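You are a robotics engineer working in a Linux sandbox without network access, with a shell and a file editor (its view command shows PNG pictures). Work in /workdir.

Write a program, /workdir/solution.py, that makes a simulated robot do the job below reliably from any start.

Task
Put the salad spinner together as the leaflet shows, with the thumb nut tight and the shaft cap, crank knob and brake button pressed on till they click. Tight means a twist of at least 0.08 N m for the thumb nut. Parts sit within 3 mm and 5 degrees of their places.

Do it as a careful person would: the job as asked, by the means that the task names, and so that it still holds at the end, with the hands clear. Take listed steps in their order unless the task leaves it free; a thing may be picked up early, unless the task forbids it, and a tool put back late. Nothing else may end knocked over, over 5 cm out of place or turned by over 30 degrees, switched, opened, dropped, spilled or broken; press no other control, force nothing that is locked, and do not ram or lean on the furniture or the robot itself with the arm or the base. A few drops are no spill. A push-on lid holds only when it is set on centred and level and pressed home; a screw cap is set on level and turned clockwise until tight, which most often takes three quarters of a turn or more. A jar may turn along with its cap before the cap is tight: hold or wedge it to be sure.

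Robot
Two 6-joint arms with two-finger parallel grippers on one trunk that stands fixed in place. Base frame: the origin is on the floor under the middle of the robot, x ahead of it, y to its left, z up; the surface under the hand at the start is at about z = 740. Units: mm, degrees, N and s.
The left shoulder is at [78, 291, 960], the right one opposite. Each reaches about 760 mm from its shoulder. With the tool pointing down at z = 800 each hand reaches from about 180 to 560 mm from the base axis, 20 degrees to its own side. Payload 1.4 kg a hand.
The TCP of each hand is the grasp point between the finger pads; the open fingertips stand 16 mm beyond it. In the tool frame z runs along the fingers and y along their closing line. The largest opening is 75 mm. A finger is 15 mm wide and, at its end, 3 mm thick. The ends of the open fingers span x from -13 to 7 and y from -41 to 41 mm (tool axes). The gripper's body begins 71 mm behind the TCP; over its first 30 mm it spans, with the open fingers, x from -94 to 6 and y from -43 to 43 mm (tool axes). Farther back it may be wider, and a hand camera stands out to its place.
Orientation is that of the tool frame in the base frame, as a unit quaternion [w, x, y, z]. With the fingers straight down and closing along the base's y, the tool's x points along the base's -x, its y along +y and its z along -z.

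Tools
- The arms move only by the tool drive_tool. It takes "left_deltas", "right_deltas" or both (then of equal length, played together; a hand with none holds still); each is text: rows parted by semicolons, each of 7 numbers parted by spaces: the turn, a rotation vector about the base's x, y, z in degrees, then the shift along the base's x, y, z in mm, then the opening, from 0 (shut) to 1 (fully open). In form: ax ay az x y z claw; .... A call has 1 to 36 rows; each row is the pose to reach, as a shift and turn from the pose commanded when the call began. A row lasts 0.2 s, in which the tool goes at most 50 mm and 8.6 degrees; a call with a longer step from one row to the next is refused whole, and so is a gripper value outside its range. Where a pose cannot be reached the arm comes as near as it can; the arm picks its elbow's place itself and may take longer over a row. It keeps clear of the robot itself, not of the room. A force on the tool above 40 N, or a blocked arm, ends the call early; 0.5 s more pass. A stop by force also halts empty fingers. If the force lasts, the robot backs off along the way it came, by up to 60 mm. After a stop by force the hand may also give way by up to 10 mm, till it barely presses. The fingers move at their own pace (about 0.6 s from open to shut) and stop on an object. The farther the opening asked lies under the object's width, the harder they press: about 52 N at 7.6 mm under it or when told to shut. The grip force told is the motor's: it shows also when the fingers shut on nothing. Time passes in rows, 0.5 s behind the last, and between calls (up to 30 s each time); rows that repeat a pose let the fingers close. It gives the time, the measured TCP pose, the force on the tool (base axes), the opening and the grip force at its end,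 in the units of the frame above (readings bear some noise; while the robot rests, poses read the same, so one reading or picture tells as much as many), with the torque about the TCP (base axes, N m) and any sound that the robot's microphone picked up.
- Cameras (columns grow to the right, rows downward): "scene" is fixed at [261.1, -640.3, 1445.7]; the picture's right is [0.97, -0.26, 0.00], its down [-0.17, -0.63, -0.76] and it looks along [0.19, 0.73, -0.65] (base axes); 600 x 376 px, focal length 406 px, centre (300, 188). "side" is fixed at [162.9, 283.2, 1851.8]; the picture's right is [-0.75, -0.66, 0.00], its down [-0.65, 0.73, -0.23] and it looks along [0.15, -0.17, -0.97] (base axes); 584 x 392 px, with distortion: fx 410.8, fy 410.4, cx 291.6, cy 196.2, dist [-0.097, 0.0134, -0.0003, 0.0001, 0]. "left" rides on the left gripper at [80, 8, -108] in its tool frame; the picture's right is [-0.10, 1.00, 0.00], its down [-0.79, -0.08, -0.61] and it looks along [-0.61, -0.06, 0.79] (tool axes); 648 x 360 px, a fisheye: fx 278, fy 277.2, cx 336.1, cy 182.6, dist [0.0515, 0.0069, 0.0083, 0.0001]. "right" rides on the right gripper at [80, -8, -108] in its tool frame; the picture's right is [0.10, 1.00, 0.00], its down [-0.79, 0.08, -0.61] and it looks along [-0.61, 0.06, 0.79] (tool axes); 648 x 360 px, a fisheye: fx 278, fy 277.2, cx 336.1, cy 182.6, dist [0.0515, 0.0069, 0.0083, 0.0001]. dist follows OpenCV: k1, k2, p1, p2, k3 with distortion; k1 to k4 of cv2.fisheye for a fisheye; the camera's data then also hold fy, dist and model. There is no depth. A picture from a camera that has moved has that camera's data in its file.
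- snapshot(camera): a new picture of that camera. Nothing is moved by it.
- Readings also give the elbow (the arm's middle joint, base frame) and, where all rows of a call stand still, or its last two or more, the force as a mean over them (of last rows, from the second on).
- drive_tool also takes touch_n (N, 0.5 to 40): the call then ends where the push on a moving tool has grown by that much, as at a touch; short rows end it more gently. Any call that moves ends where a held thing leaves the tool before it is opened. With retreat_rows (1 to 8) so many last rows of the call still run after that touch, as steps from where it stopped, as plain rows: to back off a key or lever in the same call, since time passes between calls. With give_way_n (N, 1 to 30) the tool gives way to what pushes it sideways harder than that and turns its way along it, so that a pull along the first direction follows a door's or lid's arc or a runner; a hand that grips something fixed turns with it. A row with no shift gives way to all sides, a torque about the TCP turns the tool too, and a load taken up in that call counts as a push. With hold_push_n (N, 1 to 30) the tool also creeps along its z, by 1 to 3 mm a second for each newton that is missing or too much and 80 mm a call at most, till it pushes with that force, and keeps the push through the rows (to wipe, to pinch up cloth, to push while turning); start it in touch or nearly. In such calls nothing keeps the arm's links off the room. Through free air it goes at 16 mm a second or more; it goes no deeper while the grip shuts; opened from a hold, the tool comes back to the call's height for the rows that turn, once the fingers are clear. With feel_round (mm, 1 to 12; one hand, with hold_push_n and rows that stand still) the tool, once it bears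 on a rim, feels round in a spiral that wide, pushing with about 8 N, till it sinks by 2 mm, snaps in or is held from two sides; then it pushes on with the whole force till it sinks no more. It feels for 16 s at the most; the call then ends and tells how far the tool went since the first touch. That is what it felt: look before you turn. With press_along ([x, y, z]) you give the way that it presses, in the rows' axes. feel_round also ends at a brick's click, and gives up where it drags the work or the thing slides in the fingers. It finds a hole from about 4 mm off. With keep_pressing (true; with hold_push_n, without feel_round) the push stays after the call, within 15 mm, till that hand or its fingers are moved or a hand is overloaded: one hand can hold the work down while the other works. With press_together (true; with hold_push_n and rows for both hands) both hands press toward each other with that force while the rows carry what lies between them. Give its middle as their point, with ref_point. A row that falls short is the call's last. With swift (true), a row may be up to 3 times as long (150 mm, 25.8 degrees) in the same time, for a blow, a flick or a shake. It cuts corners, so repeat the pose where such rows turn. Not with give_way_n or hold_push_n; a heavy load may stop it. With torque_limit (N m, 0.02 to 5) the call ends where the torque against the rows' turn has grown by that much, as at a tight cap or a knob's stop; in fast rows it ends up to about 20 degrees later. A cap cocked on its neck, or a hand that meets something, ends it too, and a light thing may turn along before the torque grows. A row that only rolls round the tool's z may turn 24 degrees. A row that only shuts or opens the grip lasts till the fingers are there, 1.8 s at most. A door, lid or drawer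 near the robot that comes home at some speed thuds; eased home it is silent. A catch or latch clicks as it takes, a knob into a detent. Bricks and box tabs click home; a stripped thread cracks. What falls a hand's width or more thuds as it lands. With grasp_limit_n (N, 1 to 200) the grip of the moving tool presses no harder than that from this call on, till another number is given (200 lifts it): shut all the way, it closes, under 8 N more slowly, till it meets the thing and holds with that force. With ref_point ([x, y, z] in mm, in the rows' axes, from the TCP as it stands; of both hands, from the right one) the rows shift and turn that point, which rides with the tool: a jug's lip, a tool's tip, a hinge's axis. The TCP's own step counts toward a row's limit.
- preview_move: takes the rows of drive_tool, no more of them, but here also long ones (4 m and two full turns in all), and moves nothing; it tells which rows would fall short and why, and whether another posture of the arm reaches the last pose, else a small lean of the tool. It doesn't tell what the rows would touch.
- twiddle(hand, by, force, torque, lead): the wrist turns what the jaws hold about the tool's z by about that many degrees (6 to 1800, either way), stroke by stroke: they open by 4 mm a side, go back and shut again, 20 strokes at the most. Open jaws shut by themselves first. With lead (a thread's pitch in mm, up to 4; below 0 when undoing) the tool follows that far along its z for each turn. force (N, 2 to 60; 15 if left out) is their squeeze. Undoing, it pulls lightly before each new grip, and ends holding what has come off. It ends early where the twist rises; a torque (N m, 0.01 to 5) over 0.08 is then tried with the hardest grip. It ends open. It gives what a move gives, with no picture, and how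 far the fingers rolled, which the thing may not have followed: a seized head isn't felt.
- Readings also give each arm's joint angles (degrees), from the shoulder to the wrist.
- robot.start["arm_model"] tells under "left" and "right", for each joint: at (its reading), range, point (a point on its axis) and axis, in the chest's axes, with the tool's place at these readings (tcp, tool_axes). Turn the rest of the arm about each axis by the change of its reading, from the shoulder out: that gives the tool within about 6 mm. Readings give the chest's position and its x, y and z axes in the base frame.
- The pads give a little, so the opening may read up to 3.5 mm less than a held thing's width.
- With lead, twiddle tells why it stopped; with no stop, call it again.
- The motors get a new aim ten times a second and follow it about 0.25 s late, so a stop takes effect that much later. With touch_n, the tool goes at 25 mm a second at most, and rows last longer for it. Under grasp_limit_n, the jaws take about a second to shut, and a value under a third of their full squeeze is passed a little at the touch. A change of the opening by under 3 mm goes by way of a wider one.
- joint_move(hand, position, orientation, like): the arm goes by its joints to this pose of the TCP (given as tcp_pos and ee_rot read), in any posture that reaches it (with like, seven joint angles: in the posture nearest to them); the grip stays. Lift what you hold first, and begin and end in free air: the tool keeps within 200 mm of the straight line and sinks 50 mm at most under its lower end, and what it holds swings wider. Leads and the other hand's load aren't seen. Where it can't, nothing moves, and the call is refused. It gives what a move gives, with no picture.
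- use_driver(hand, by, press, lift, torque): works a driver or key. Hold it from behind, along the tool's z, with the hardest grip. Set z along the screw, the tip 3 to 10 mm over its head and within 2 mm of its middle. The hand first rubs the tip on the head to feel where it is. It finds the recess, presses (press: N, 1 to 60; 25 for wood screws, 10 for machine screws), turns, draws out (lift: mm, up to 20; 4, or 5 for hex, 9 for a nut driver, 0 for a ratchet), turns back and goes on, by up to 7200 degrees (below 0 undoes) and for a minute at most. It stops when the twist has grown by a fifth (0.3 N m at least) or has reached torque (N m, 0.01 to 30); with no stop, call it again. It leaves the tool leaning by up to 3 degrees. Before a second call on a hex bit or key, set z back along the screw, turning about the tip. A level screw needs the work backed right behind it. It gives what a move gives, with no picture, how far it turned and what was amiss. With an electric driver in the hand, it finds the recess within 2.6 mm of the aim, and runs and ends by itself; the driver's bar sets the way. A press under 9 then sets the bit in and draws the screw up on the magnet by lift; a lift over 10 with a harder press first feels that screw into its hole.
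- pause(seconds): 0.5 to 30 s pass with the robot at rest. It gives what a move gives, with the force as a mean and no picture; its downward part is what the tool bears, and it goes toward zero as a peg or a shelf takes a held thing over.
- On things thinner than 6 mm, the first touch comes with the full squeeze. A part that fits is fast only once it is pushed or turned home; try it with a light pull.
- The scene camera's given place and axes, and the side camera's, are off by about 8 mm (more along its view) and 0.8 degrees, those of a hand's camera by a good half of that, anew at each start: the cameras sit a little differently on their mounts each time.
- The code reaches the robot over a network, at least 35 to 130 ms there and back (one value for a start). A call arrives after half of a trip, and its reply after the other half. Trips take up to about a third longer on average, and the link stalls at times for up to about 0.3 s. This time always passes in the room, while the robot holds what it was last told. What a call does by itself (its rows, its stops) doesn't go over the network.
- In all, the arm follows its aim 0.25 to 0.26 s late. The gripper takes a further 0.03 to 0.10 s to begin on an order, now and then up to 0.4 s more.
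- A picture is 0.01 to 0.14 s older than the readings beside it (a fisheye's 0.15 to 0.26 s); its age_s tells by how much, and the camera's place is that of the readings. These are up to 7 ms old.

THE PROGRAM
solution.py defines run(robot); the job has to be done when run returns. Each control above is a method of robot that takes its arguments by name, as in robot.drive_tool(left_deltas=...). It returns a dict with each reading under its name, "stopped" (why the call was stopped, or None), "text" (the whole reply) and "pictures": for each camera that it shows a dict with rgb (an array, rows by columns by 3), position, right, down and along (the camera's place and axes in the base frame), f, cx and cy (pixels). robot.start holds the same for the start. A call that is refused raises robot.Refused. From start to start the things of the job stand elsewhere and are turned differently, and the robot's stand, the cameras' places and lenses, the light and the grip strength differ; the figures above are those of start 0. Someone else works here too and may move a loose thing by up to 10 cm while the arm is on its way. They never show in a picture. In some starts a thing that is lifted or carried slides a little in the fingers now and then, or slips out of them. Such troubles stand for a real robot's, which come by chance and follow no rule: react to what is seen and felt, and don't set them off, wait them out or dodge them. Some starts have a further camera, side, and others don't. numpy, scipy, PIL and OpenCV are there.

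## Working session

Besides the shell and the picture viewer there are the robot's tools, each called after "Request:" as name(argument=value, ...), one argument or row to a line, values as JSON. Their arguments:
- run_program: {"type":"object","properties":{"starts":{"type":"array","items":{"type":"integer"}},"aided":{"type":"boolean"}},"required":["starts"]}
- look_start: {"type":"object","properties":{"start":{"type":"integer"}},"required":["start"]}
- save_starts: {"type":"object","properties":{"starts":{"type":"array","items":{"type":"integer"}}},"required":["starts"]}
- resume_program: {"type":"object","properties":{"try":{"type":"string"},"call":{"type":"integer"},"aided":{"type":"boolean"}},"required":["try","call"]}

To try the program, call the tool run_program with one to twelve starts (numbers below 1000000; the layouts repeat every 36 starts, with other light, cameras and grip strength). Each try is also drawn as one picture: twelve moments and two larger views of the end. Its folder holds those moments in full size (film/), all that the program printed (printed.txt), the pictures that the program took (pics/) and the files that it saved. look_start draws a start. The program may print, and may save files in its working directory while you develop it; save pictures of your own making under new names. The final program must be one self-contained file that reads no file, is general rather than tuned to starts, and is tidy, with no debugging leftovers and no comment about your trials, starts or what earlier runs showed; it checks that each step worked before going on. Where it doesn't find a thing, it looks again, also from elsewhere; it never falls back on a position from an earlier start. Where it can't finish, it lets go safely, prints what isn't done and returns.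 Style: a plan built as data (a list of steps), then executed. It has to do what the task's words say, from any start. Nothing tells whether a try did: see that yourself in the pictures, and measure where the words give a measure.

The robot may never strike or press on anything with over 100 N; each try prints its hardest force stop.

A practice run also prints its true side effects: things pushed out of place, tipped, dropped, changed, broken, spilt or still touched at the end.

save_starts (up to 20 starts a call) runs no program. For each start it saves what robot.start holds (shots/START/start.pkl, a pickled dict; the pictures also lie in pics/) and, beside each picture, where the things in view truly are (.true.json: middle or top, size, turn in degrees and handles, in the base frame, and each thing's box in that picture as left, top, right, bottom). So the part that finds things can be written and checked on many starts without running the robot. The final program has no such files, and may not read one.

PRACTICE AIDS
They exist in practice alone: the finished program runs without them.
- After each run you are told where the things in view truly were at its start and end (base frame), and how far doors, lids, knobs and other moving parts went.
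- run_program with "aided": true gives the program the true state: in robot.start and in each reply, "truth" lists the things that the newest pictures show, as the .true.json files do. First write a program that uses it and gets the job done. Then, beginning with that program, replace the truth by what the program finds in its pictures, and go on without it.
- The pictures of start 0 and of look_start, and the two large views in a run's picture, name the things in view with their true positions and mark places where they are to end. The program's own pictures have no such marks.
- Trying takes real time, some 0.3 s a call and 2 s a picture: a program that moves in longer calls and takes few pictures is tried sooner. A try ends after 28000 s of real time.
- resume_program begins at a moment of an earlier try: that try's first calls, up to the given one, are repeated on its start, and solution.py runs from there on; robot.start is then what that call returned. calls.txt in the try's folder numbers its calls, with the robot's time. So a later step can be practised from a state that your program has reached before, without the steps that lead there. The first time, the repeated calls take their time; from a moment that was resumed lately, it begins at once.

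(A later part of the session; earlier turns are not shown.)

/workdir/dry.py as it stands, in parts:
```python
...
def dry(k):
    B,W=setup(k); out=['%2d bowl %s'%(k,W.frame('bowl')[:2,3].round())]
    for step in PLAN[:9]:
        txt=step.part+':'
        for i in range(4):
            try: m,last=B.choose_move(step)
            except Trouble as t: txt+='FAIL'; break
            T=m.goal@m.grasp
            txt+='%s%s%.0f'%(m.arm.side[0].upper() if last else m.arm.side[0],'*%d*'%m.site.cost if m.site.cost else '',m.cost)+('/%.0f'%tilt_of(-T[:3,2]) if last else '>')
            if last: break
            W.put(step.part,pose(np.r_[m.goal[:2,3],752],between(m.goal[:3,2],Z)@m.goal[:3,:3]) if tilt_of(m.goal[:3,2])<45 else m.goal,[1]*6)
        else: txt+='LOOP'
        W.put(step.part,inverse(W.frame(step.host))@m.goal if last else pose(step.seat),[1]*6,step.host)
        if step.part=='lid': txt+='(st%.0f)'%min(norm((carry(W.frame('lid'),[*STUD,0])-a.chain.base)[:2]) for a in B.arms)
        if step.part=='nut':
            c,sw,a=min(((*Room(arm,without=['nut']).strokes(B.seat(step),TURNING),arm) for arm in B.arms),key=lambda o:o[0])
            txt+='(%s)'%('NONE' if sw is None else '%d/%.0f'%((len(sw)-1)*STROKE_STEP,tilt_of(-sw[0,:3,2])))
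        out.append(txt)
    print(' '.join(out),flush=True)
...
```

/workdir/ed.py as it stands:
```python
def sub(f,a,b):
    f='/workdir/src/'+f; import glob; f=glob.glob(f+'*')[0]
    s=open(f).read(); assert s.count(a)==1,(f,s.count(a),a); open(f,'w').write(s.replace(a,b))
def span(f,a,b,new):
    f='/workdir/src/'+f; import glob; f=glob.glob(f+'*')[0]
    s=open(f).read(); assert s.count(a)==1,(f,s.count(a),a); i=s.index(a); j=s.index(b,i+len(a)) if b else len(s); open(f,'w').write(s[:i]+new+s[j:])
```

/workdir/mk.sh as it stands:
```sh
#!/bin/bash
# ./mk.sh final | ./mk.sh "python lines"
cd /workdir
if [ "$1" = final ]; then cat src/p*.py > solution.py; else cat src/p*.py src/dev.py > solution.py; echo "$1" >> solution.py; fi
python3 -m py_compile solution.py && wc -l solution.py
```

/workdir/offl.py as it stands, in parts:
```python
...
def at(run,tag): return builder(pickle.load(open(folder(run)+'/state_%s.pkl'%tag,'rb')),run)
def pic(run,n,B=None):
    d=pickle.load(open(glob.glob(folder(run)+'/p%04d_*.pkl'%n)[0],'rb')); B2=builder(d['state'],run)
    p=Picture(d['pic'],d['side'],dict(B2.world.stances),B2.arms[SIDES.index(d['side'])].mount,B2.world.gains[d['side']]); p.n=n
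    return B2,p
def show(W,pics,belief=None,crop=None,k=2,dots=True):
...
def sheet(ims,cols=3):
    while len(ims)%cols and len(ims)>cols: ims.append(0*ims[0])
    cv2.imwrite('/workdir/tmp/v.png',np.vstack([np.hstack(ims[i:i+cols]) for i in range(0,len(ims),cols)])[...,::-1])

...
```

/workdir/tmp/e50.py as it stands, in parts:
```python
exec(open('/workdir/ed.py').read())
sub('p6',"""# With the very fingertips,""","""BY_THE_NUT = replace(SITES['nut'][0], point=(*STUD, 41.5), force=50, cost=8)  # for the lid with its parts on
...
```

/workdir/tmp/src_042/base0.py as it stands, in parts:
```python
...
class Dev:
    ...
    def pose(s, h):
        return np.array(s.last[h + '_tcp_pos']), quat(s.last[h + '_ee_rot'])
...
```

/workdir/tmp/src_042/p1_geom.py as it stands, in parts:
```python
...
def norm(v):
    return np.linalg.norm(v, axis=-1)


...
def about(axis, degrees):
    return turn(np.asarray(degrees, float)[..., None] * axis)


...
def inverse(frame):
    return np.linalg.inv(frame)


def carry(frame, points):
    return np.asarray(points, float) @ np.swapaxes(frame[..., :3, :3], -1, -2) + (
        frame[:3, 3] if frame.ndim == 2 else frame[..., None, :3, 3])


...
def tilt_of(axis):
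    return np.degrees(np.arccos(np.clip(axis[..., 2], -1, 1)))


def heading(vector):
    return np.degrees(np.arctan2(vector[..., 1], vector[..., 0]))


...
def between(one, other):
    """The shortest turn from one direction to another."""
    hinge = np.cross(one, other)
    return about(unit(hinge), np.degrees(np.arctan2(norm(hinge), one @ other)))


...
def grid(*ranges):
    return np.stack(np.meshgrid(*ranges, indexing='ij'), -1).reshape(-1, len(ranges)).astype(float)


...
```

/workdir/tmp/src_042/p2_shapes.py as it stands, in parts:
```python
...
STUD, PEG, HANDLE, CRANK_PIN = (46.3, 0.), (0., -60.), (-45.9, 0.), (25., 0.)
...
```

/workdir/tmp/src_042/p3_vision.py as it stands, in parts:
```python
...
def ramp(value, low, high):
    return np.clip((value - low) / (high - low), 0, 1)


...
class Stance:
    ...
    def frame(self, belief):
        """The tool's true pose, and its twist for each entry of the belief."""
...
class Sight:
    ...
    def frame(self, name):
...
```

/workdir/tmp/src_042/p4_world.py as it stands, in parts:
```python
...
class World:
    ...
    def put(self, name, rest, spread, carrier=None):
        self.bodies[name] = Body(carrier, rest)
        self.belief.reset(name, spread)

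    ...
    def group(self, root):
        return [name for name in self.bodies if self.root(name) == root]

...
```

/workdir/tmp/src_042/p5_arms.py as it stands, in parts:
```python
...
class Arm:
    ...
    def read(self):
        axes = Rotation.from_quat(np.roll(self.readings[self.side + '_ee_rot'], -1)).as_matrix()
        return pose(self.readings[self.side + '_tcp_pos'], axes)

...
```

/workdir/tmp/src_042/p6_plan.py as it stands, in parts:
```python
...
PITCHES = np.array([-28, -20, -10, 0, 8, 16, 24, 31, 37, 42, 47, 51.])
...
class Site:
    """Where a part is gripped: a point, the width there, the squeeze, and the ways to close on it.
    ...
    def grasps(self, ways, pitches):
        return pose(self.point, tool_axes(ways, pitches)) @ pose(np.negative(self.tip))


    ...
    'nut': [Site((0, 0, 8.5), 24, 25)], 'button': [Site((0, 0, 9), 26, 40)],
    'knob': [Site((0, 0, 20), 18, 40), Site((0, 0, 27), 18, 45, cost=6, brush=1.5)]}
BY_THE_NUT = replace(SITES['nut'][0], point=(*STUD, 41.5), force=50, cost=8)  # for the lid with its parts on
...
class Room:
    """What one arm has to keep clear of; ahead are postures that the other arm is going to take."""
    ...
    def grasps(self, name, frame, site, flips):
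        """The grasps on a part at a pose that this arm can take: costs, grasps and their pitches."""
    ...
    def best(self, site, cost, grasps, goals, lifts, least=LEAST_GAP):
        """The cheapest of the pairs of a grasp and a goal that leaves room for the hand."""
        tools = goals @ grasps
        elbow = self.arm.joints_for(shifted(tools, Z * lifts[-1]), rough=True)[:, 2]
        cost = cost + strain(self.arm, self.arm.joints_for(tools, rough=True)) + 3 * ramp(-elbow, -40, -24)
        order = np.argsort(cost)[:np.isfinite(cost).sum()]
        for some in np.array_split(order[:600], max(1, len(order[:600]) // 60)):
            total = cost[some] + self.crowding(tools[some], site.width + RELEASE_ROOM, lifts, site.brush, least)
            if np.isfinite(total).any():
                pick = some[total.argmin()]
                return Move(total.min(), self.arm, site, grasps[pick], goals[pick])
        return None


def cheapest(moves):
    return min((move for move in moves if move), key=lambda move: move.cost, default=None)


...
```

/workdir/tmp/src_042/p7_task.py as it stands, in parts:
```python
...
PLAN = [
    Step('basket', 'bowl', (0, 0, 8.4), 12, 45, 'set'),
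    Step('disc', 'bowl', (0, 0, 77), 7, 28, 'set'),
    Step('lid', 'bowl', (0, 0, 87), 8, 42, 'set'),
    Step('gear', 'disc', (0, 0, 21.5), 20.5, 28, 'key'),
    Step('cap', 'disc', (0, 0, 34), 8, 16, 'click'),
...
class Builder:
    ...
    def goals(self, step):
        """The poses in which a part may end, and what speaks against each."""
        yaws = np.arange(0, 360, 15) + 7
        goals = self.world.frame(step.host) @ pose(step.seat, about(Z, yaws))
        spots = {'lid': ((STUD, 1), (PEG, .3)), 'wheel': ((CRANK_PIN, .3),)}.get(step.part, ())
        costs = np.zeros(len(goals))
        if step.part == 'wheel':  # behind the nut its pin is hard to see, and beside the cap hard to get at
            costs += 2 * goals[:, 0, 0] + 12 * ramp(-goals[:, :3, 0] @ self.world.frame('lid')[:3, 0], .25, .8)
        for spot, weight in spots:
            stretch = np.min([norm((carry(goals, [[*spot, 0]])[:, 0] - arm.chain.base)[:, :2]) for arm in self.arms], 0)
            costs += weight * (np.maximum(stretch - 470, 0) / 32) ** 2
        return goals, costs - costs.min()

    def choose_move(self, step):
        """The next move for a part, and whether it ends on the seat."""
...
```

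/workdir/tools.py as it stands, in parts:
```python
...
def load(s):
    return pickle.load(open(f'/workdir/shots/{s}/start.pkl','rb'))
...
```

```bash
cd /workdir; for s in 284 164 172 166 170 160; do echo "=== $s"; grep -B5 -A3 -E "TROUBLE" runs/042_start$s/log.txt | cut -c1-230; done
```

```text
=== 284
[23 76s]   search lid 12 [(0.48, array([ 641., -197.,  752.])), (0.15, array([ 587., -632.,  752.]))]
[23 77s]   search disc 12 [(0.72, array([463., 435., 752.])), (0.15, array([ 643., -564.,  752.]))]
[23 78s]   search basket 12 [(0.66, array([658., 267., 752.])), (0.45, array([511., 666., 752.]))]
[23 79s]   search bowl 12 [(0.12, array([584., 175., 752.])), (0.12, array([623.,  70., 752.]))]
[23 82s] TROUBLE the pictures do not agree
[43 161s]   search lid 18 [(0.51, array([ 635., -188.,  752.])), (0.19, array([ 602., -581.,  752.]))]
[43 166s]   search disc 18 [(0.76, array([466., 438., 752.])), (0.16, array([ 742., -576.,  752.]))]
[43 172s]   search basket 18 [(0.7, array([655., 267., 752.])), (0.49, array([508., 663., 752.]))]
--
[274 1103s]   choose wheel 0.60 lead 0.38
[274 1103s]   in hand wheel E[658.7  13.7 905.3] y-168 t2.0  miss [ 2.2  0.4 42.1] | lid E[639.7  56.4 860.7] y-68 t0.3 
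[280 1143s]   settled [ -0.4  -0.2 -13.1] trim [-0.02 -0.95  0.49 -0.41 -0.2  -0.15]
[282 1149s]   update ['r', 'l'] lid:0.62/268 board:0.74/36 gear:0.71/51 cap:0.72/75 f:0.76/31 f:0.75/24
[282 1149s]   in hand wheel E[654.   13.  893.3] y-168 t0.7  miss [-3.2 -0.6 30. ] | lid E[639.7  56.5 860.7] y-68 t0.2 
[282 1149s] TROUBLE the right arm does not reach
[298 1243s]   update ['l'] basket:0.74/21 board:0.86/46 f:0.80/31 f:0.82/31
[300 1251s]   update ['l'] lid:0.56/17 disc:0.00/7 basket:0.64/48 board:0.77/40 f:0.75/31 f:0.82/31
[300 1252s]   choose wheel 0.69 lead 0.67
--
[392 1708s]   settled [-0.6  0.1 -1.7] trim [ 0.02 -0.34  0.88 -0.92  0.09  0.05]
[395 1721s]   fingers 0 23.30 tool [652.7   6.6 893.5]
[397 1744s]   press 6 {'torque_limit': 0.2} turn 6 off [0.  0.2 5.7] F [3.0, 3.0, 6.5] w 23.30 
[399 1754s]   stroke 44.75 False above 5.65 nut E[655.   13.4 886.1] y10 t0.3  lid E[640.4  57.2 860.8] y-72 t0.3  T [-0.04, -0.01]
[400 1758s]   update ['r'] lid:0.80/132 wheel:0.50/134 gear:0.69/31 cap:0.58/40 nut:0.26/38 f:0.66/31 f:0.56/31
[401 1770s] TROUBLE the hand does not get to the nut
[403 1778s] == checkpoint tighten call 403
[403 1778s]   strokes left 54.28 (36, 'pitch 51')
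[403 1778s]   strokes right 54.73 (36, 'pitch 51')
--
[823 4328s]   update ['r', 'l'] lid:0.83/296 basket:0.65/23 board:0.80/60 wheel:0.62/130 gear:0.59/30 cap:0.81/72 nut:0.71/61 knob:0.68/80 f:0.83/31 f:0.75/26
[823 4328s]   in hand button E[588.2  35.4 918.6] y57 t7.0  miss [ 1.9  1.9 60.7] | lid E[643.5  54.4 860.8] y-70 t0.3 
[826 4346s]   settled [0.1 0.1 1.9] trim [-0.08  0.33 -0.82  0.35 -0.16 -0.08]
[828 4350s]   update ['r', 'l'] lid:0.74/240 basket:0.76/63 board:0.80/64 wheel:0.55/118 cap:0.75/55 nut:0.60/56 knob:0.64/60 f:0.84/31 f:0.65/20
[828 4350s]   in hand button E[585.   30.3 873.6] y57 t0.8  miss [-2.  -3.8 15.7] | lid E[643.5  54.6 860.8] y-70 t0.3 
[828 4350s] TROUBLE the right arm does not reach
[838 4388s]   update ['r'] lid:0.76/32 disc:0.00/9 basket:0.73/41 board:0.74/44 wheel:0.63/127 nut:0.54/15 knob:0.64/22 f:0.75/31 f:0.75/31
[844 4415s]   update ['l'] lid:0.87/29 basket:0.73/55 board:0.81/46 f:0.82/31 f:0.84/31
[844 4415s]   search button 2 [(0.47, array([545., 110., 752.])), (0.47, array([461.,  83., 752.]))]
=== 164
[238 831s]   in hand wheel E[536.6 -35.3 895.7] y-165 t0.7  miss [-8.2 -1.5 32.3] | lid E[539.   12.2 860.8] y-83 t0.2 
[244 885s]   settled [ 1.8  1.7 -0.6] trim [ 0.07 -0.56 -0.93  0.05  0.15  0.19]
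[246 890s]   update ['r', 'l'] lid:0.69/297 board:0.74/44 gear:0.78/57 cap:0.77/66 f:0.82/31 f:0.79/31
[246 893s]   choose wheel 0.56 lead 0.05
[246 893s]   in hand wheel E[543.1 -35.4 899.9] y-175 t40.9  miss [ 5.3  1.6 39.4] | lid E[539.1  12.4 860.8] y-83 t0.2 
[246 893s] TROUBLE the right arm does not reach
[257 948s]   update ['r'] lid:0.90/36 disc:0.01/7 basket:0.60/40 board:0.64/6 f:0.84/31 f:0.83/31
[259 956s]   update ['r'] board:0.74/19 f:0.85/31 f:0.84/31
[259 956s]   choose wheel 0.73 lead 0.72
=== 172
[567 2893s] located button E[414.4  67.5 765.2] y65 t89.9 
[567 2893s] move button left last cost 9.88 site (0, 0, 9) pick [12. 56. 89. 41. 46. 83.] pitch 43 goal [649.  24. 850.] [24. 61. 48. 24. 85. -1.] pitch 47 tilt 0 yaw -29
[570 2899s]   update ['l'] lid:0.83/34 basket:0.79/43 board:0.65/13 wheel:0.41/32 button:0.55/54 f:0.76/31 f:0.86/31
[570 2899s]   hole button 3 1.00 axis [0.32 0.95 0.01]
[572 2904s]   settled [-0.9  0.1  0.4] trim [ 0.05 -0.37  0.14 -0.19  0.11  0.15]
[574 2908s] TROUBLE the hand does not get to the button
[574 2912s] move button left relay cost 15.76 site (0, 0, 7) pick [13. 53. 92. 39. 51. 86.] pitch 37 goal [442. 132. 757.] [ 20.  31. 124. -11.  77. -12.] pitch 37 tilt 16 yaw -39
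[577 2917s]   update ['l'] lid:0.84/32 basket:0.79/42 board:0.62/11 wheel:0.42/31 button:0.62/48 f:0.80/31 f:0.83/31
[577 2917s]   hole button 3 1.00 axis [0.32 0.95 0.01]
=== 166
[444 2149s] located button E[213.3 183.4 748.3] y-0 t0.0 
[444 2152s] move button left relay cost 22.94 site (0, 0, 8.5) pick [ 40.  25. 134.  32.  92. -20.] pitch 7 goal [266.  67. 755.] [ 46.  35. 109.  39.  89.  -2.] pitch 0 tilt 8 yaw 12
[447 2169s]   update ['l'] disc:0.00/15 basket:0.87/30 board:0.48/13 button:0.70/55 f:0.76/31 f:0.76/31
[447 2169s]   hole button 3 2.52 axis [0. 0. 1.]
[449 2176s]   settled [-0.9  0.4  0.1] trim [-0.08  0.03 -0.24  0.08  0.08 -0.13]
[451 2182s] TROUBLE the hand does not get to the button
[451 2187s] move button left relay cost 26.41 site (0, 0, 8.5) pick [ 24.  31. 128.  39.  83.  23.] pitch 15 goal [266.  67. 755.] [47. 44. 96. 54. 90. -2.] pitch 10 tilt 5 yaw -49
[455 2203s]   update ['l'] board:0.82/55 button:0.71/55 f:0.65/31 f:0.80/31
[455 2203s]   hole button 3 2.85 axis [0.01 0.   1.  ]
=== 170
[529 2686s]   hole button 2 2.05 axis [ 0.   -0.01  1.  ]
[529 2686s] located button E[ 413.6 -139.   747.8] y0 t0.4 
[529 2686s] move button left last cost 4.58 site (0, 0, 9) pick [ 56.  69.  48.  43. 116.  52.] pitch 31 goal [599. 155. 851.] [16. 49. 62. 37. 93.  4.] pitch 31 tilt 0 yaw -12
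[535 2715s]   update ['l'] lid:0.66/10 disc:0.68/23 basket:0.69/85 board:0.62/45 wheel:0.40/35 nut:0.61/14 knob:0.67/21 button:0.29/54 f:0.79/31 f:0.68/31
[535 2715s]   hole button 3 1.87 axis [ 0.   -0.01  1.  ]
[535 2715s] TROUBLE the button does not lie as it seemed
[539 2727s]   update ['l'] board:0.68/25 f:0.76/31 f:0.81/31
[546 2750s]   update ['r'] basket:0.83/31 board:0.83/66 f:0.76/31 f:0.78/31
[546 2751s]   choose button 0.76 lead 0.31
=== 160
[122 416s]   update ['r'] basket:0.81/32 board:0.77/45 f:0.78/31 f:0.81/31
[122 418s]   choose gear 0.70 lead 0.24
[122 419s] located gear E[303.4  83.2 759. ] y-1 t0.2 
[122 419s] move gear left last cost 3.29 site (0, 0, 7.5) pick [ 44.  28. 120.  19.  90.  -5.] pitch 8 goal [491. 108. 851.] [25. 47. 62. 58. 88. -9.] pitch 8 tilt 1 yaw 14
[128 439s]   update ['l'] lid:0.67/77 disc:0.22/18 basket:0.73/36 board:0.77/29 gear:0.31/51 f:0.76/31 f:0.81/31
[128 439s] TROUBLE the gear does not lie as it seemed
[131 446s]   update ['l'] basket:0.86/38 board:0.81/51 f:0.77/31 f:0.78/31
[134 456s]   update ['l'] lid:0.82/23 basket:0.40/7 board:0.73/39 f:0.70/31 f:0.76/31
[134 459s]   choose gear 0.74 lead 0.34
```

```bash
cd /workdir; grep -n "'knob'" src/p2*.py; cat > tmp/t52.py <<'EOF'
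exec(open('/workdir/offl.py').read())
import time
for run in ('042_start150','042_start284'):
  for site in (Site((0,0,27),18,45,brush=4),Site((0,0,29),18,45,brush=4),Site((0,0,29),18,45,brush=4,tip=(-2.5,0,12)),Site((0,0,29),18,45,brush=4,tip=(3,0,12)),Site((0,0,27),18,45,brush=40)):
    B=at(run,'knob'); W=B.world; step=PLAN[7]; lid=W.frame('lid'); out=[]
    for yaw in range(-80,101,20):
        W.bodies['wheel'].rest=pose((*STUD,12),about(Z,yaw-heading(lid[:3,0])))
        goals,costs=B.goals(step); best=[]
        for arm in B.arms:
            R=Room(arm,without=['knob'])
            g=site.grasps(np.zeros(len(PITCHES)),PITCHES); one,other=grid(range(len(g)),range(len(goals))).astype(int).T
            best.append(R.best(site,site.cost+np.zeros(len(one)),g[one],goals[other],(0,step.hover)))
        m=cheapest(best); out.append('%d:%s'%(yaw,'%.0f'%m.cost if m else '-'))
    print(run,site.point,site.tip,site.brush,' '.join(out))
EOF
timeout 400 python3 tmp/t52.py; sed -n '/checkpoint wheel/,/TROUBLE/p' runs/042_start164/log.txt | cut -c1-240; sed -n '/checkpoint wheel/,/checkpoint nut/p' runs/042_start284/log.txt | grep -E "move|took|in hand|settled|TROUBLE|press|checked" | cut -c1-240; ls runs/042_start164/o02[34]*
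```

```text
170:    'knob': Shape([drum('pale', 8.9, .4, 30), drum('pale', 8.9, 30, 32, top=7.8)], [round_mark('crease', 7.8, 32, 20)]),
200:    **{name: [rod(SHAPES[name].radius, 0, SHAPES[name].height)] for name in ('gear', 'cap', 'nut', 'knob', 'button')}}
042_start150 (0, 0, 27) (1.5, 0, 11.5) 4 -80:1 -60:1 -40:1 -20:3 0:4 20:- 40:- 60:4 80:4 100:3
042_start150 (0, 0, 29) (1.5, 0, 11.5) 4 -80:1 -60:1 -40:1 -20:3 0:5 20:- 40:- 60:4 80:2 100:1
042_start150 (0, 0, 29) (-2.5, 0, 12) 4 -80:1 -60:1 -40:1 -20:2 0:3 20:4 40:4 60:4 80:- 100:2
042_start150 (0, 0, 29) (3, 0, 12) 4 -80:1 -60:1 -40:1 -20:3 0:5 20:- 40:- 60:4 80:2 100:1
042_start150 (0, 0, 27) (1.5, 0, 11.5) 40 -80:0 -60:0 -40:0 -20:3 0:4 20:- 40:- 60:3 80:1 100:0
042_start284 (0, 0, 27) (1.5, 0, 11.5) 4 -80:1 -60:- -40:6 -20:- 0:- 20:- 40:- 60:- 80:2 100:0
042_start284 (0, 0, 29) (1.5, 0, 11.5) 4 -80:1 -60:3 -40:- -20:- 0:- 20:- 40:- 60:5 80:2 100:0
042_start284 (0, 0, 29) (-2.5, 0, 12) 4 -80:0 -60:3 -40:- -20:- 0:- 20:- 40:- 60:6 80:1 100:0
042_start284 (0, 0, 29) (3, 0, 12) 4 -80:1 -60:3 -40:- -20:- 0:- 20:- 40:- 60:5 80:2 100:0
042_start284 (0, 0, 27) (1.5, 0, 11.5) 40 -80:0 -60:2 -40:5 -20:- 0:- 20:- 40:- 60:3 80:1 100:0
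[218 740s] == checkpoint wheel call 218
[223 760s]   update ['r'] f:0.82/31 f:0.82/31
[225 768s]   update ['r'] board:0.54/16 f:0.83/31 f:0.84/31
[225 769s]   choose wheel 0.76 lead 0.68
[225 769s]   pin 2 lead 20.60 wheel E[ 404.9 -446.1  755.6] y81 t12.5 
[225 769s] located wheel E[ 404.9 -446.1  755.6] y81 t12.5 
[225 769s] move wheel right last cost 3.23 site (0, 0, 18) pick [-26.  32. 111.  25.  99.  61.] pitch 11 goal [545. -33. 851.] [29. 51. 54. 46. 90.  4.] pitch 24 tilt 0 yaw -166
[227 777s]   update ['r'] board:0.55/15 wheel:0.75/129 f:0.79/31 f:0.72/31
[227 777s]   pin 3 lead 27.91 wheel E[ 406.4 -446.3  755.9] y81 t12.5 
[229 782s]   settled [ 1.1 -0.   0.8] trim [-0.04 -0.24  0.01 -0.13 -0.05 -0.06]
[231 790s]   fingers 0 16.50 tool [ 406.6 -446.5  773.4]
[232 793s] took wheel E[ 408.7 -446.4  795.1] y81 t12.3  w 16.50
[236 821s]   watch 2 [426.8  45.6 969.8] [ 35.   7. 112.  12.  91.   4.]
[238 827s]   update ['r', 'l'] lid:0.73/296 board:0.84/49 gear:0.83/53 cap:0.76/58 f:0.82/31 f:0.78/30
[238 831s]   choose wheel 0.64 lead 0.70
[238 831s]   in hand wheel E[536.6 -35.3 895.7] y-165 t0.7  miss [-8.2 -1.5 32.3] | lid E[539.   12.2 860.8] y-83 t0.2 
[244 885s]   settled [ 1.8  1.7 -0.6] trim [ 0.07 -0.56 -0.93  0.05  0.15  0.19]
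[246 890s]   update ['r', 'l'] lid:0.69/297 board:0.74/44 gear:0.78/57 cap:0.77/66 f:0.82/31 f:0.79/31
[246 893s]   choose wheel 0.56 lead 0.05
[246 893s]   in hand wheel E[543.1 -35.4 899.9] y-175 t40.9  miss [ 5.3  1.6 39.4] | lid E[539.1  12.4 860.8] y-83 t0.2 
[246 893s] TROUBLE the right arm does not reach
[248 981s] move wheel right last cost 8.16 site (0, 0, 18) pick [ 37.  33. 122.  -3. 133.  59.] pitch 51 goal [657.  13. 851.] [27. 61. 48. 16. 86.  1.] pitch 51 tilt 0 yaw -166
[253 1000s]   settled [-0.  -0.4  0.3] trim [-0.16 -0.18 -0.19  0.27 -0.12 -0.15]
[256 1015s] took wheel E[ 441.8 -138.   798.1] y134 t0.4  w 16.60
[262 1048s]   in hand wheel E[650.3  11.4 910.5] y-166 t0.5  miss [-6.7 -1.9 47.2] | lid E[639.6  56.3 860.7] y-68 t0.3 
[264 1059s]   settled [-0.4  0.   1.9] trim [ 0.03 -0.52  0.89 -0.98  0.19  0.07]
[266 1066s]   in hand wheel E[655.9  10.  900.6] y-170 t1.2  miss [-1.2 -3.5 37.4] | lid E[639.7  56.4 860.7] y-68 t0.3 
[272 1095s]   settled [ 0.8 -0.3  2.9] trim [-0.03  0.24 -0.54 -0.06 -0.07  0.1 ]
[274 1103s]   in hand wheel E[658.7  13.7 905.3] y-168 t2.0  miss [ 2.2  0.4 42.1] | lid E[639.7  56.4 860.7] y-68 t0.3 
[280 1143s]   settled [ -0.4  -0.2 -13.1] trim [-0.02 -0.95  0.49 -0.41 -0.2  -0.15]
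[282 1149s]   in hand wheel E[654.   13.  893.3] y-168 t0.7  miss [-3.2 -0.6 30. ] | lid E[639.7  56.5 860.7] y-68 t0.2 
[282 1149s] TROUBLE the right arm does not reach
[300 1252s] move wheel left last cost 15.69 site (0, 0, 18) pick [ 21.  34. 126. -21. 122.  28.] pitch 51 goal [657.  14. 851.] [ 27.  63.  45.  23. 100.   5.] pitch 51 tilt 0 yaw 179
[305 1276s]   settled [ 0.5  0.2 -0.5] trim [-0.18 -0.26 -0.13  0.08 -0.28 -0.14]
[308 1287s] took wheel E[490.4 211.4 800. ] y-144 t0.0  w 16.40
[314 1320s]   in hand wheel E[657.4  12.1 911.5] y177 t0.6  miss [ 0.3 -1.6 48.2] | lid E[639.8  56.7 860.7] y-68 t0.3 
[316 1328s]   settled [-0.4 -0.2 -1.1] trim [-0.06  0.29 -0.86  0.45 -0.17 -0.15]
[318 1334s]   in hand wheel E[657.  14. 901.] y178 t0.6  miss [ 0.   0.3 37.7] | lid E[639.7  56.8 860.7] y-68 t0.2 
[320 1356s]   press 3 {}  off [ 1.2  1.9 -0.4] F [0.0, 0.1, 2.0] w 16.40 
[325 1376s] checked lid wheel E[657.4  13.  863.5] y176 t0.2 
runs/042_start164/o0237_right.jpg
runs/042_start164/o0238_left.jpg
runs/042_start164/o0245_right.jpg
runs/042_start164/o0246_left.jpg
```

```bash
cd /workdir; cat > tmp/t53.py <<'EOF'
exec(open('/workdir/offl.py').read())
ims=[]
for n in (237,238,245,246):
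    B,p=pic('042_start164',n); ims+=show(B.world,[p],crop=(540,-35,900),dots=False)
sheet(ims,2)
C=pickle.load(open('runs/042_start164/calls.pkl','rb'))
for n,name,kw,r in C:
    if 236<=n<=248: print(n,name,r.get('time'),np.round(r.get('right_tcp_pos',[0]),1),r.get('right_width'),r.get('right_contact_force'),r.get('stopped'),r.get('heard'))
C=pickle.load(open('runs/042_start284/calls.pkl','rb'))
for n,name,kw,r in C:
    if 262<=n<=283: print(n,name,r.get('time'),np.round(r.get('right_tcp_pos',[0]),1),np.round(r.get('right_joint angles',[0]),1),r.get('right_contact_force'),r.get('stopped'))
EOF
timeout 200 python3 tmp/t53.py; grep -n "reply" runs/042_start284/log.txt | sed -n 1,30p | cut -c1-250; sed -n '/def margin/,/^$/p;/def joints(/,/^$/p' src/p1*.py; grep -n "limits\|self.low\|self.high" src/p1*.py
```

```text
236 drive_tool 498.6 [539.7 -22.8 932.3] 16.3 [4.6, 2.4, 0.4] None None
237 snapshot None [0] None None None None
238 snapshot None [0] None None None None
239 drive_tool 505.0 [534.4 -29.5 918.3] 16.3 [-1.9, -1.6, -0.2] None None
240 drive_tool 507.6 [552.2 -17.9 950.9] 16.3 [4.2, 1.9, 0.2] None None
241 drive_tool 510.3 [550.  -19.5 938.5] 16.3 [3.2, 1.0, 0.8] None None
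242 drive_tool 512.7 [547.2 -20.9 940.4] 16.6 [3.5, 2.4, 0.4] None None
243 drive_tool 515.3 [544.4 -24.2 926.6] 16.6 [-2.8, -2.1, -2.2] None None
244 drive_tool 517.9 [549.6 -19.2 937.7] 16.6 [6.0, 2.7, -0.4] None None
245 snapshot None [0] None None None None
246 snapshot None [0] None None None None
247 joint_move 522.1 [549.3 -19.3 937.4] 16.6 [4.4, 2.1, 0.4] None None
248 drive_tool 525.7 [548.9 -19.2 937.2] 16.6 [4.0, 1.8, 0.3] None None
262 snapshot None [0] [0] None None
263 drive_tool 559.3 [656.9  19.8 927.5] [27.6 65.9  0.  29.2 31.4 88.2  2.8] [3.2, 1.3, 0.4] None
264 drive_tool 561.7 [658.1  20.2 933. ] [27.6 64.3  0.  31.9 29.2 88.3  2.9] [-6.3, -2.9, -0.7] None
265 snapshot None [0] [0] None None
266 snapshot None [0] [0] None None
267 drive_tool 567.2 [657.5  22.6 930.6] [27.6 62.4  0.  36.9 25.  87.8  2.6] [0.3, -0.2, 0.2] None
268 drive_tool 569.8 [660.6  23.2 943.8] [27.6 63.4  0.  32.4 27.7 87.6  2.1] [-2.6, -1.5, -0.7] None
269 drive_tool 572.2 [656.5  23.2 931.7] [27.8 62.4  0.  36.4 25.6 88.   2.7] [-1.1, -1.4, -1.1] None
270 drive_tool 574.8 [658.   23.4 929.6] [27.7 64.   0.  33.5 27.4 87.5  2.1] [-3.4, -1.4, -1.9] None
271 drive_tool 577.1 [657.5  23.2 932.7] [27.7 62.8  0.  35.6 26.  87.9  2.4] [-0.8, 0.0, -1.4] None
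272 drive_tool 579.7 [659.1  22.8 936.9] [27.6 62.3  0.  36.1 25.3 87.6  2.2] [-1.2, -1.5, -0.4] None
273 snapshot None [0] [0] None None
274 snapshot None [0] [0] None None
275 drive_tool 586.0 [657.   22.4 929.9] [27.8 66.   0.  28.6 31.5 88.5  3.3] [2.3, 1.5, 0.4] None
276 drive_tool 588.6 [658.8  24.3 930.7] [27.8 66.9  0.  27.  31.6 88.3  2.8] [2.3, 0.7, 0.6] None
277 drive_tool 591.0 [659.4  23.  934.3] [27.8 67.3  0.  25.5 32.8 88.6  2.7] [2.7, 2.1, 0.7] None
278 drive_tool 593.4 [658.   23.2 940.4] [27.9 65.   0.  29.1 30.9 88.6  2.8] [2.3, 1.2, 0.2] None
279 drive_tool 596.0 [658.1  21.8 932.6] [27.7 66.3  0.  27.7 31.9 88.5  3.2] [5.4, 1.9, 0.4] None
280 drive_tool 598.6 [658.   22.9 919.6] [27.8 68.4  0.  25.8 32.8 88.5  2.9] [5.6, 3.7, 1.5] None
281 snapshot None [0] [0] None None
282 snapshot None [0] [0] None None
283 joint_move 600.2 [659.9  23.9 922.9] [27.8 68.   0.  26.3 31.8 88.5  2.9] [5.6, 2.8, 0.0] None
134:[233 919s]   reply ['heard: snap']
424:[740 3966s]   reply ['stopped in row 6 (left hand): the torque grew by the amount asked; the commanded pose is now the measured one']
429:[747 3995s]   reply ['stopped in row 3 (left hand): the torque grew by the amount asked; the commanded pose is now the measured one']
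457:[789 4182s]   reply ['heard: snap']
502:[870 4559s]   reply ['heard: snap']
    def joints(self, tool):
        """Joint angles for tool poses; out of reach, the elbow comes out as zero or less."""
        moved = tool @ inverse(self.home)
        centre = moved[..., :3, :3] @ self.points[5] + moved[..., :3, 3] - self.base
        swing = heading(centre)
        wrist = about(Z, -swing) @ moved[..., :3, :3]
        pitch = np.arctan2(wrist[..., 0, 2], wrist[..., 2, 2])
        flat = (self.points - self.base) @ [1j, 0, 1]
        upper, fore = flat[2] - flat[1], flat[3] - flat[2]
        goal = (1j * norm(centre[..., :2]) + centre[..., 2]
                - (flat[5] - flat[3]) * np.exp(1j * pitch) - flat[1])
        cosine = (abs(goal) ** 2 - abs(upper) ** 2 - abs(fore) ** 2) / (2 * abs(upper * fore))
        elbow = np.arccos(np.clip(cosine, -1, 1)) - np.angle(fore / upper)
        shoulder = np.angle(goal / (upper + fore * np.exp(1j * elbow)))
        angles = np.degrees([np.radians(swing), shoulder, elbow, pitch - shoulder - elbow,
                             np.arcsin(np.clip(-wrist[..., 1, 2], -1, 1)),
                             np.arctan2(wrist[..., 1, 0], wrist[..., 1, 1])])
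        result = np.moveaxis(angles, 0, -1) * self.signs + self.REST
        result[..., 2] = np.where(cosine < 1, result[..., 2], -1)
        return result

    def margin(self, joints):
        """Degrees left to the nearest joint limit or to a stretched elbow."""
        room = np.minimum(joints - self.limits[:, 0], self.limits[:, 1] - joints).min(-1)
        return np.minimum(room, joints[..., 2] - 22)

119:        self.limits = np.array(model['range'], float)[self.USED] + [5, -5]
175:        room = np.minimum(joints - self.limits[:, 0], self.limits[:, 1] - joints).min(-1)
```

View /workdir/tmp/v.png

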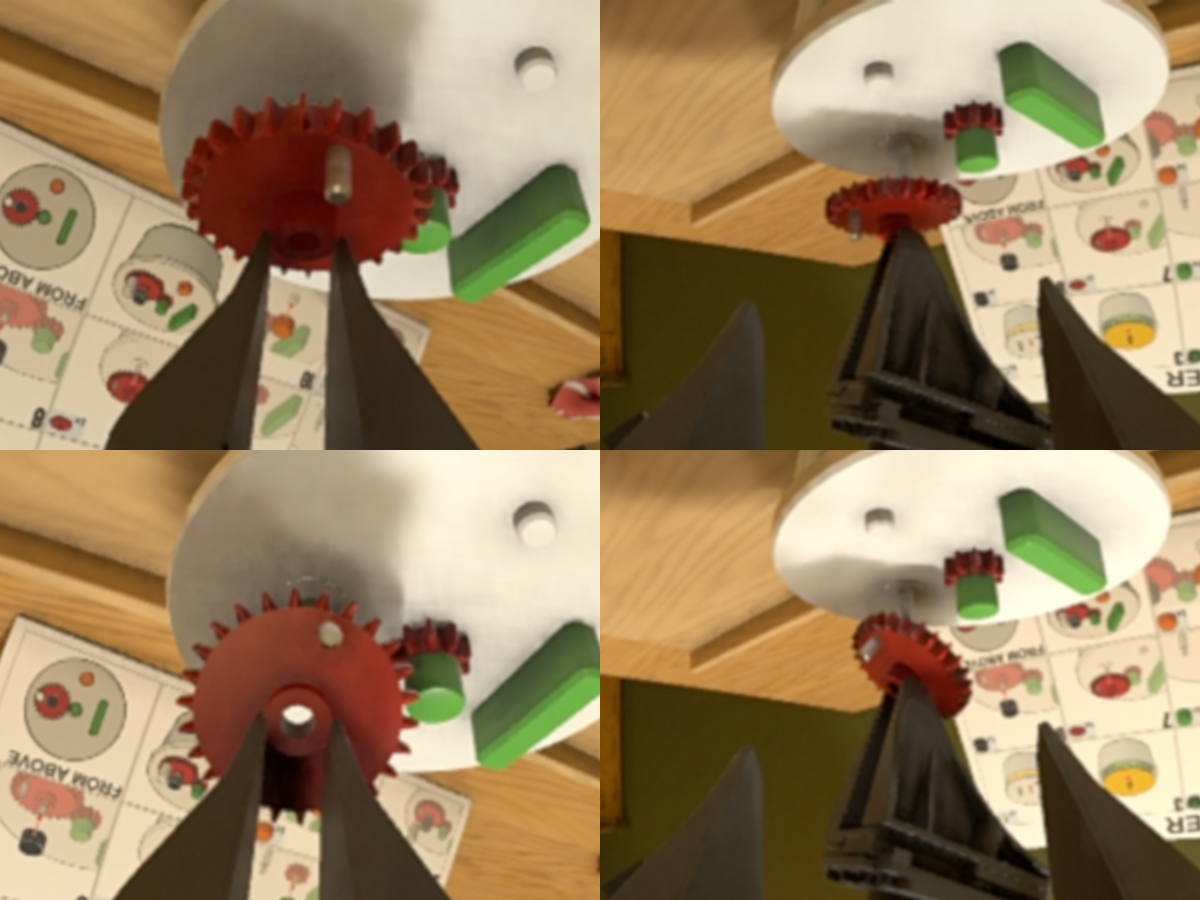

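```bash
cd /workdir; cat tmp/t31.py | head -30; cat > tmp/t54.py <<'EOF'
exec(open('/workdir/offl.py').read())
C=pickle.load(open('runs/042_start164/calls.pkl','rb'))
for n,name,kw,r in C:
    if 232<=n<=244 and name!='snapshot':
        k=[x for x in kw if x.endswith('deltas')]
        rows=np.array([[float(v) for v in row.split()] for row in kw[k[0]].split(';')]) if k else None
        print(n,name,k,None if rows is None else (len(rows),rows[-1,3:6],'zmin %.1f zmax %.1f'%(rows[:,5].min(),rows[:,5].max())),np.round(r['right_tcp_pos'],1),np.round(r['right_joint angles'],1))
# how often does a settle end far off?
import re
for f in sorted(glob.glob('runs/04[012]_*/log.txt')):
    bad=[]; prev=0
    L_=open(f).read().split('\n'); last=0
    for l in L_:
        m=re.match(r'\[(\d+) ',l)
        if not m: continue
        n=int(m.group(1))
        if 'settled' in l and n-last>=6: bad.append(n)
        last=n
    print(f[5:-8],sum('settled' in l for l in L_),bad)
EOF
timeout 200 python3 tmp/t54.py
```

```text
exec(open('/workdir/offl.py').read())
np.set_printoptions(precision=1,suppress=True,linewidth=220)
def dump(run,a,b,side):
    C=pickle.load(open(folder(run)+'/calls.pkl','rb'))
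    for n,name,kw,r in C:
        if a<=n<=b and side+'_tcp_pos' in r:
            rows=kw.get(side+'_deltas','').split(';')
            print(n,name,r['time'],np.array(r[side+'_tcp_pos']),np.array(r[side+'_joint angles']),r[side+'_contact_force'],r[side+'_width'],len(rows),rows[-1],{k:np.round(v,2) for k,v in kw.items() if 'deltas' not in k and k not in('position','orientation','like','hand')},r.get('stopped'))
if __name__=='__main__':
    dump('040_start78',152,160,'right')
    for run,n,side in (('040_start94',238,'left'),('040_start94',485,'left'),('040_start73',534,'right'),('040_start73',543,'right'),('040_start84',263,'left')):
        print(run); dump(run,n,n+2,side)
232 drive_tool ['right_deltas'] (5, array([ 4.5, -2. , 45.9]), 'zmin 17.5 zmax 45.9') [ 414.3 -458.6  818.5] [-25.6  27.4   0.  108.   32.1  99.7  61.5]
233 drive_tool ['right_deltas'] (15, array([101.3, 141.2, 157.7]), 'zmin 24.8 zmax 157.7') [ 517.  -317.9  980.4] [-3.5 31.7  0.  63.9 64.9 96.  39.2]
234 drive_tool ['right_deltas'] (15, array([ 24.9, 297. , -33.1]), 'zmin -33.1 zmax 0.2') [539.8 -23.1 932.7] [29.6 53.6  0.  39.  59.4 89.6  3.9]
235 drive_tool ['left_deltas'] (15, array([ 221.6, -168.6,  -40. ]), 'zmin -40.0 zmax -2.2') [539.8 -23.1 931.8] [29.6 53.3  0.  39.9 58.7 89.6  3.9]
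236 drive_tool ['left_deltas'] (14, array([   3.3, -286.5,    7.5]), 'zmin -1.3 zmax 7.5') [539.7 -22.8 932.3] [29.6 53.2  0.  39.9 58.7 89.6  3.9]
239 drive_tool ['right_deltas'] (14, array([ 5.4,  1.5, -6.4]), 'zmin -6.4 zmax -0.4') [534.4 -29.5 918.3] [29.7 60.4  0.  28.2 68.7 92.8 10. ]
240 drive_tool ['right_deltas'] (10, array([ 5.3,  3.7, 13.4]), 'zmin 11.3 zmax 22.6') [552.2 -17.9 950.9] [29.8 57.4  0.  28.5 63.6 92.5 10.2]
241 drive_tool ['right_deltas'] (10, array([-3. , -2.1, -9.1]), 'zmin -9.1 zmax -4.5') [550.  -19.5 938.5] [29.7 59.3  0.  27.  65.1 92.3 10.1]
242 drive_tool ['right_deltas'] (9, array([-1.6, -1. , -0.4]), 'zmin -0.4 zmax 3.7') [547.2 -20.9 940.4] [29.7 58.1  0.  28.8 64.8 92.3  9.7]
243 drive_tool ['right_deltas'] (10, array([ 0.4, -0. , -1.7]), 'zmin -1.7 zmax 2.4') [544.4 -24.2 926.6] [29.7 59.8  0.  28.1 66.1 92.6  9.9]
244 drive_tool ['right_deltas'] (10, array([2.1, 2.2, 8.1]), 'zmin 4.1 zmax 12.2') [549.6 -19.2 937.7] [29.8 59.   0.  27.8 64.6 92.5 10. ]
040_start128 32 [160, 537]
040_start136 42 [80, 146, 291, 552, 570, 587, 599, 611]
040_start73 33 [206, 296, 503, 590]
040_start75 29 [536]
040_start78 36 [143, 151, 331, 339, 684, 726, 747]
040_start83 35 [139, 208, 555]
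040_start84 41 [514, 669]
040_start94 30 [304, 526]
041_start110 31 []
041_start112 29 [108, 158, 198, 212, 220, 305, 520, 528]
041_start116 27 [229, 439]
041_start118 27 [491]
041_start124 30 [142, 255, 493, 507]
041_start129 35 [247, 255, 303, 322]
041_start131 38 [139, 192, 258, 618]
041_start134 34 [94, 116, 151, 233, 516, 582, 602, 610, 618, 626, 634]
041_start135 25 [154, 515]
041_start139 30 [111, 184]
041_start141 28 [493, 535]
041_start248 32 [104, 236, 299]
042_start146 28 [516, 565]
042_start150 31 [145]
042_start156 28 [277, 431]
042_start157 27 [45, 303, 509]
042_start160 28 [252, 319]
042_start164 33 [205, 244, 281, 289, 362, 627]
042_start165 30 [106, 292]
042_start166 28 []
042_start169 30 [275, 313, 321, 336, 578]
042_start170 30 [286]
042_start172 30 [45, 144, 233, 291, 299, 307, 612, 620]
042_start284 36 [171, 221, 229, 272, 280, 376, 782, 814]
```

```bash
cd /workdir; cat > tmp/e51.py <<'EOF'
exec(open('/workdir/ed.py').read())
sub('p7',"""        if step.part == 'wheel':  # behind the nut its pin is hard to see, and beside the cap hard to get at
            costs += 2 * goals[:, 0, 0] + 12 * ramp(-goals[:, :3, 0] @ self.world.frame('lid')[:3, 0], .25, .8)
        for spot, weight in spots:
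            stretch = np.min([norm((carry(goals, [[*spot, 0]])[:, 0] - arm.chain.base)[:, :2]) for arm in self.arms], 0)
            costs += weight * (np.maximum(stretch - 470, 0) / 32) ** 2
        return goals, costs - costs.min()
""","""        if step.part == 'wheel':  # behind the nut its pin is hard to see or to reach, and beside the cap hard to get at
            behind, far = goals[:, 0, 0], ramp(self.stretch(goals[:, :3, 3]), 540, 620)
            costs += 2 * behind + 40 * far * ramp(behind, -.55, .3)
            costs += 12 * ramp(-goals[:, :3, 0] @ self.world.frame('lid')[:3, 0], .25, .8)
        for spot, weight in spots:
            costs += weight * (np.maximum(self.stretch(carry(goals, [[*spot, 0]])[:, 0]) - 470, 0) / 32) ** 2
        return goals, costs - costs.min()

    def stretch(self, points):
        \"\"\"How far points lie from the nearer shoulder, seen from above.\"\"\"
        return np.min([norm((points - arm.chain.base)[:, :2]) for arm in self.arms], 0)
""")
sub('p6',"""    'knob': [Site((0, 0, 20), 18, 40), Site((0, 0, 27), 18, 45, cost=6, brush=1.5)]}""","""    'knob': [Site((0, 0, 20), 18, 40), Site((0, 0, 27), 18, 45, cost=6, brush=1.5),
             Site((0, 0, 28), 18, 50, cost=18, tip=(-2.5, 0, 12), brush=4)]}""")
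sub('p6',"+ 3 * ramp(-elbow, -40, -24)","+ 5 * ramp(-elbow, -46, -24)")
EOF
python3 tmp/e51.py; ./mk.sh final; cat > tmp/t55.py <<'EOF'
exec(open('/workdir/offl.py').read())
import time
def go(B,steps):
    W=B.world; out=[]
    for step in steps:
        txt=step.part+':'
        for i in range(4):
            try: m,last=B.choose_move(step)
            except Trouble as t: txt+='FAIL'; break
            T=m.goal@m.grasp
            txt+='%s%s%.0f'%(m.arm.side[0].upper() if last else m.arm.side[0],'*%d*'%m.site.cost if m.site.cost else '',m.cost)+('/%.0f y%.0f'%(tilt_of(-T[:3,2]),heading(m.goal[:3,0])) if last else '>')
            if last: break
            W.put(step.part,pose(np.r_[m.goal[:2,3],752],between(m.goal[:3,2],Z)@m.goal[:3,:3]) if tilt_of(m.goal[:3,2])<45 else m.goal,[1]*6)
        else: txt+='LOOP'
        W.put(step.part,inverse(W.frame(step.host))@m.goal if last else pose(step.seat),[1]*6,step.host)
        out.append(txt)
    return ' '.join(out)
run=sys.argv[1]
for turn in range(0,360,45):
    B=at(run,'wheel'); W=B.world; t0=time.time()
    r=W.bodies['wheel'].rest; W.bodies['wheel'].rest=pose(r[:3,3],about(Z,(85 if '150' in run else 135)+turn))
    print(run,turn,go(B,PLAN[5:9]),'%.0fs'%(time.time()-t0),flush=True)
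B=at('042_start150','knob'); B.unsure=set(); print('as it was',go(B,PLAN[7:9]))
EOF
(timeout 500 python3 tmp/t55.py 042_start150 > tmp/a.txt 2>&1 &  timeout 500 python3 tmp/t55.py 042_start284 > tmp/b.txt 2>&1; wait); cat tmp/a.txt tmp/b.txt
```

```text
2304 solution.py
Traceback (most recent call last):
  File "/workdir/tmp/t55.py", line 20, in <module>
    B=at(run,'wheel'); W=B.world; t0=time.time()
  File "<string>", line 11, in at
  File "<string>", line 10, in builder
  File "sol", line 1671, in __init__
  File "sol", line 1096, in __init__
  File "sol", line 126, in __init__
  File "sol", line 46, in about
TypeError: 'int' object is not callable
Traceback (most recent call last):
  File "/workdir/tmp/t55.py", line 20, in <module>
    B=at(run,'wheel'); W=B.world; t0=time.time()
  File "<string>", line 11, in at
  File "<string>", line 10, in builder
  File "sol", line 1671, in __init__
  File "sol", line 1096, in __init__
  File "sol", line 126, in __init__
  File "sol", line 46, in about
TypeError: 'int' object is not callable
```

```bash
cd /workdir; sed -i 's/for turn in/for tn in/; s/+turn))/+tn))/; s/print(run,turn,/print(run,tn,/' tmp/t55.py; (timeout 500 python3 tmp/t55.py 042_start150 > tmp/a.txt 2>&1 &  timeout 500 python3 tmp/t55.py 042_start284 > tmp/b.txt 2>&1; wait); cat tmp/a.txt tmp/b.txt
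```

```text
042_start150 0 wheel:R19/47 y-174 nut:R6/51 y21 knob:R4/47 y43 button:R3/37 y-24 3s
042_start150 45 wheel:R8/51 y-159 nut:R6/51 y21 knob:R4/47 y58 button:R3/37 y-24 3s
042_start150 90 wheel:R10/51 y-144 nut:R6/51 y21 knob:R4/47 y58 button:R3/37 y-24 3s
042_start150 135 wheel:R16/47 y-159 nut:R6/51 y21 knob:R4/47 y58 button:R3/37 y-24 3s
042_start150 180 wheel:R8/51 y-144 nut:R6/51 y21 knob:R4/47 y58 button:R3/37 y-24 3s
042_start150 225 wheel:R14/47 y-129 nut:R6/51 y36 knob:R4/47 y73 button:R3/37 y-24 4s
042_start150 270 wheel:R45/51 y111 nut:R6/51 y36 knob:L9/51 y13 button:R3/37 y-24 6s
042_start150 315 wheel:R41/51 y111 nut:R6/51 y36 knob:L9/51 y13 button:R3/37 y-24 6s
as it was knob:R*18*29/51 y-34 button:R3/37 y-12
042_start284 0 wheel:R9/51 y-166 nut:R7/51 y-1 knob:R5/47 y81 button:L3/37 y-16 3s
042_start284 45 wheel:L13/51 y179 nut:R7/51 y-1 knob:R5/47 y81 button:L3/37 y-16 3s
042_start284 90 wheel:R15/51 y-166 nut:R7/51 y-1 knob:R5/47 y81 button:L3/37 y-16 3s
042_start284 135 wheel:R11/51 y-136 nut:R7/51 y-1 knob:R5/47 y96 button:L3/37 y-16 3s
042_start284 180 wheel:L43/51 y-91 nut:R8/51 y-1 knob:R11/51 y6 button:L3/37 y-16 7s
042_start284 225 wheel:R44/51 y104 nut:R7/51 y-1 knob:r12>L10/47 y51 button:L3/37 y-16 18s
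042_start284 270 wheel:R46/51 y104 nut:R7/51 y-1 knob:r12>L10/47 y51 button:L3/37 y-16 14s
042_start284 315 wheel:L15/51 y179 nut:R7/51 y-1 knob:R5/47 y81 button:L3/37 y-16 1s
as it was knob:R*18*29/51 y-34 button:R3/37 y-12
```

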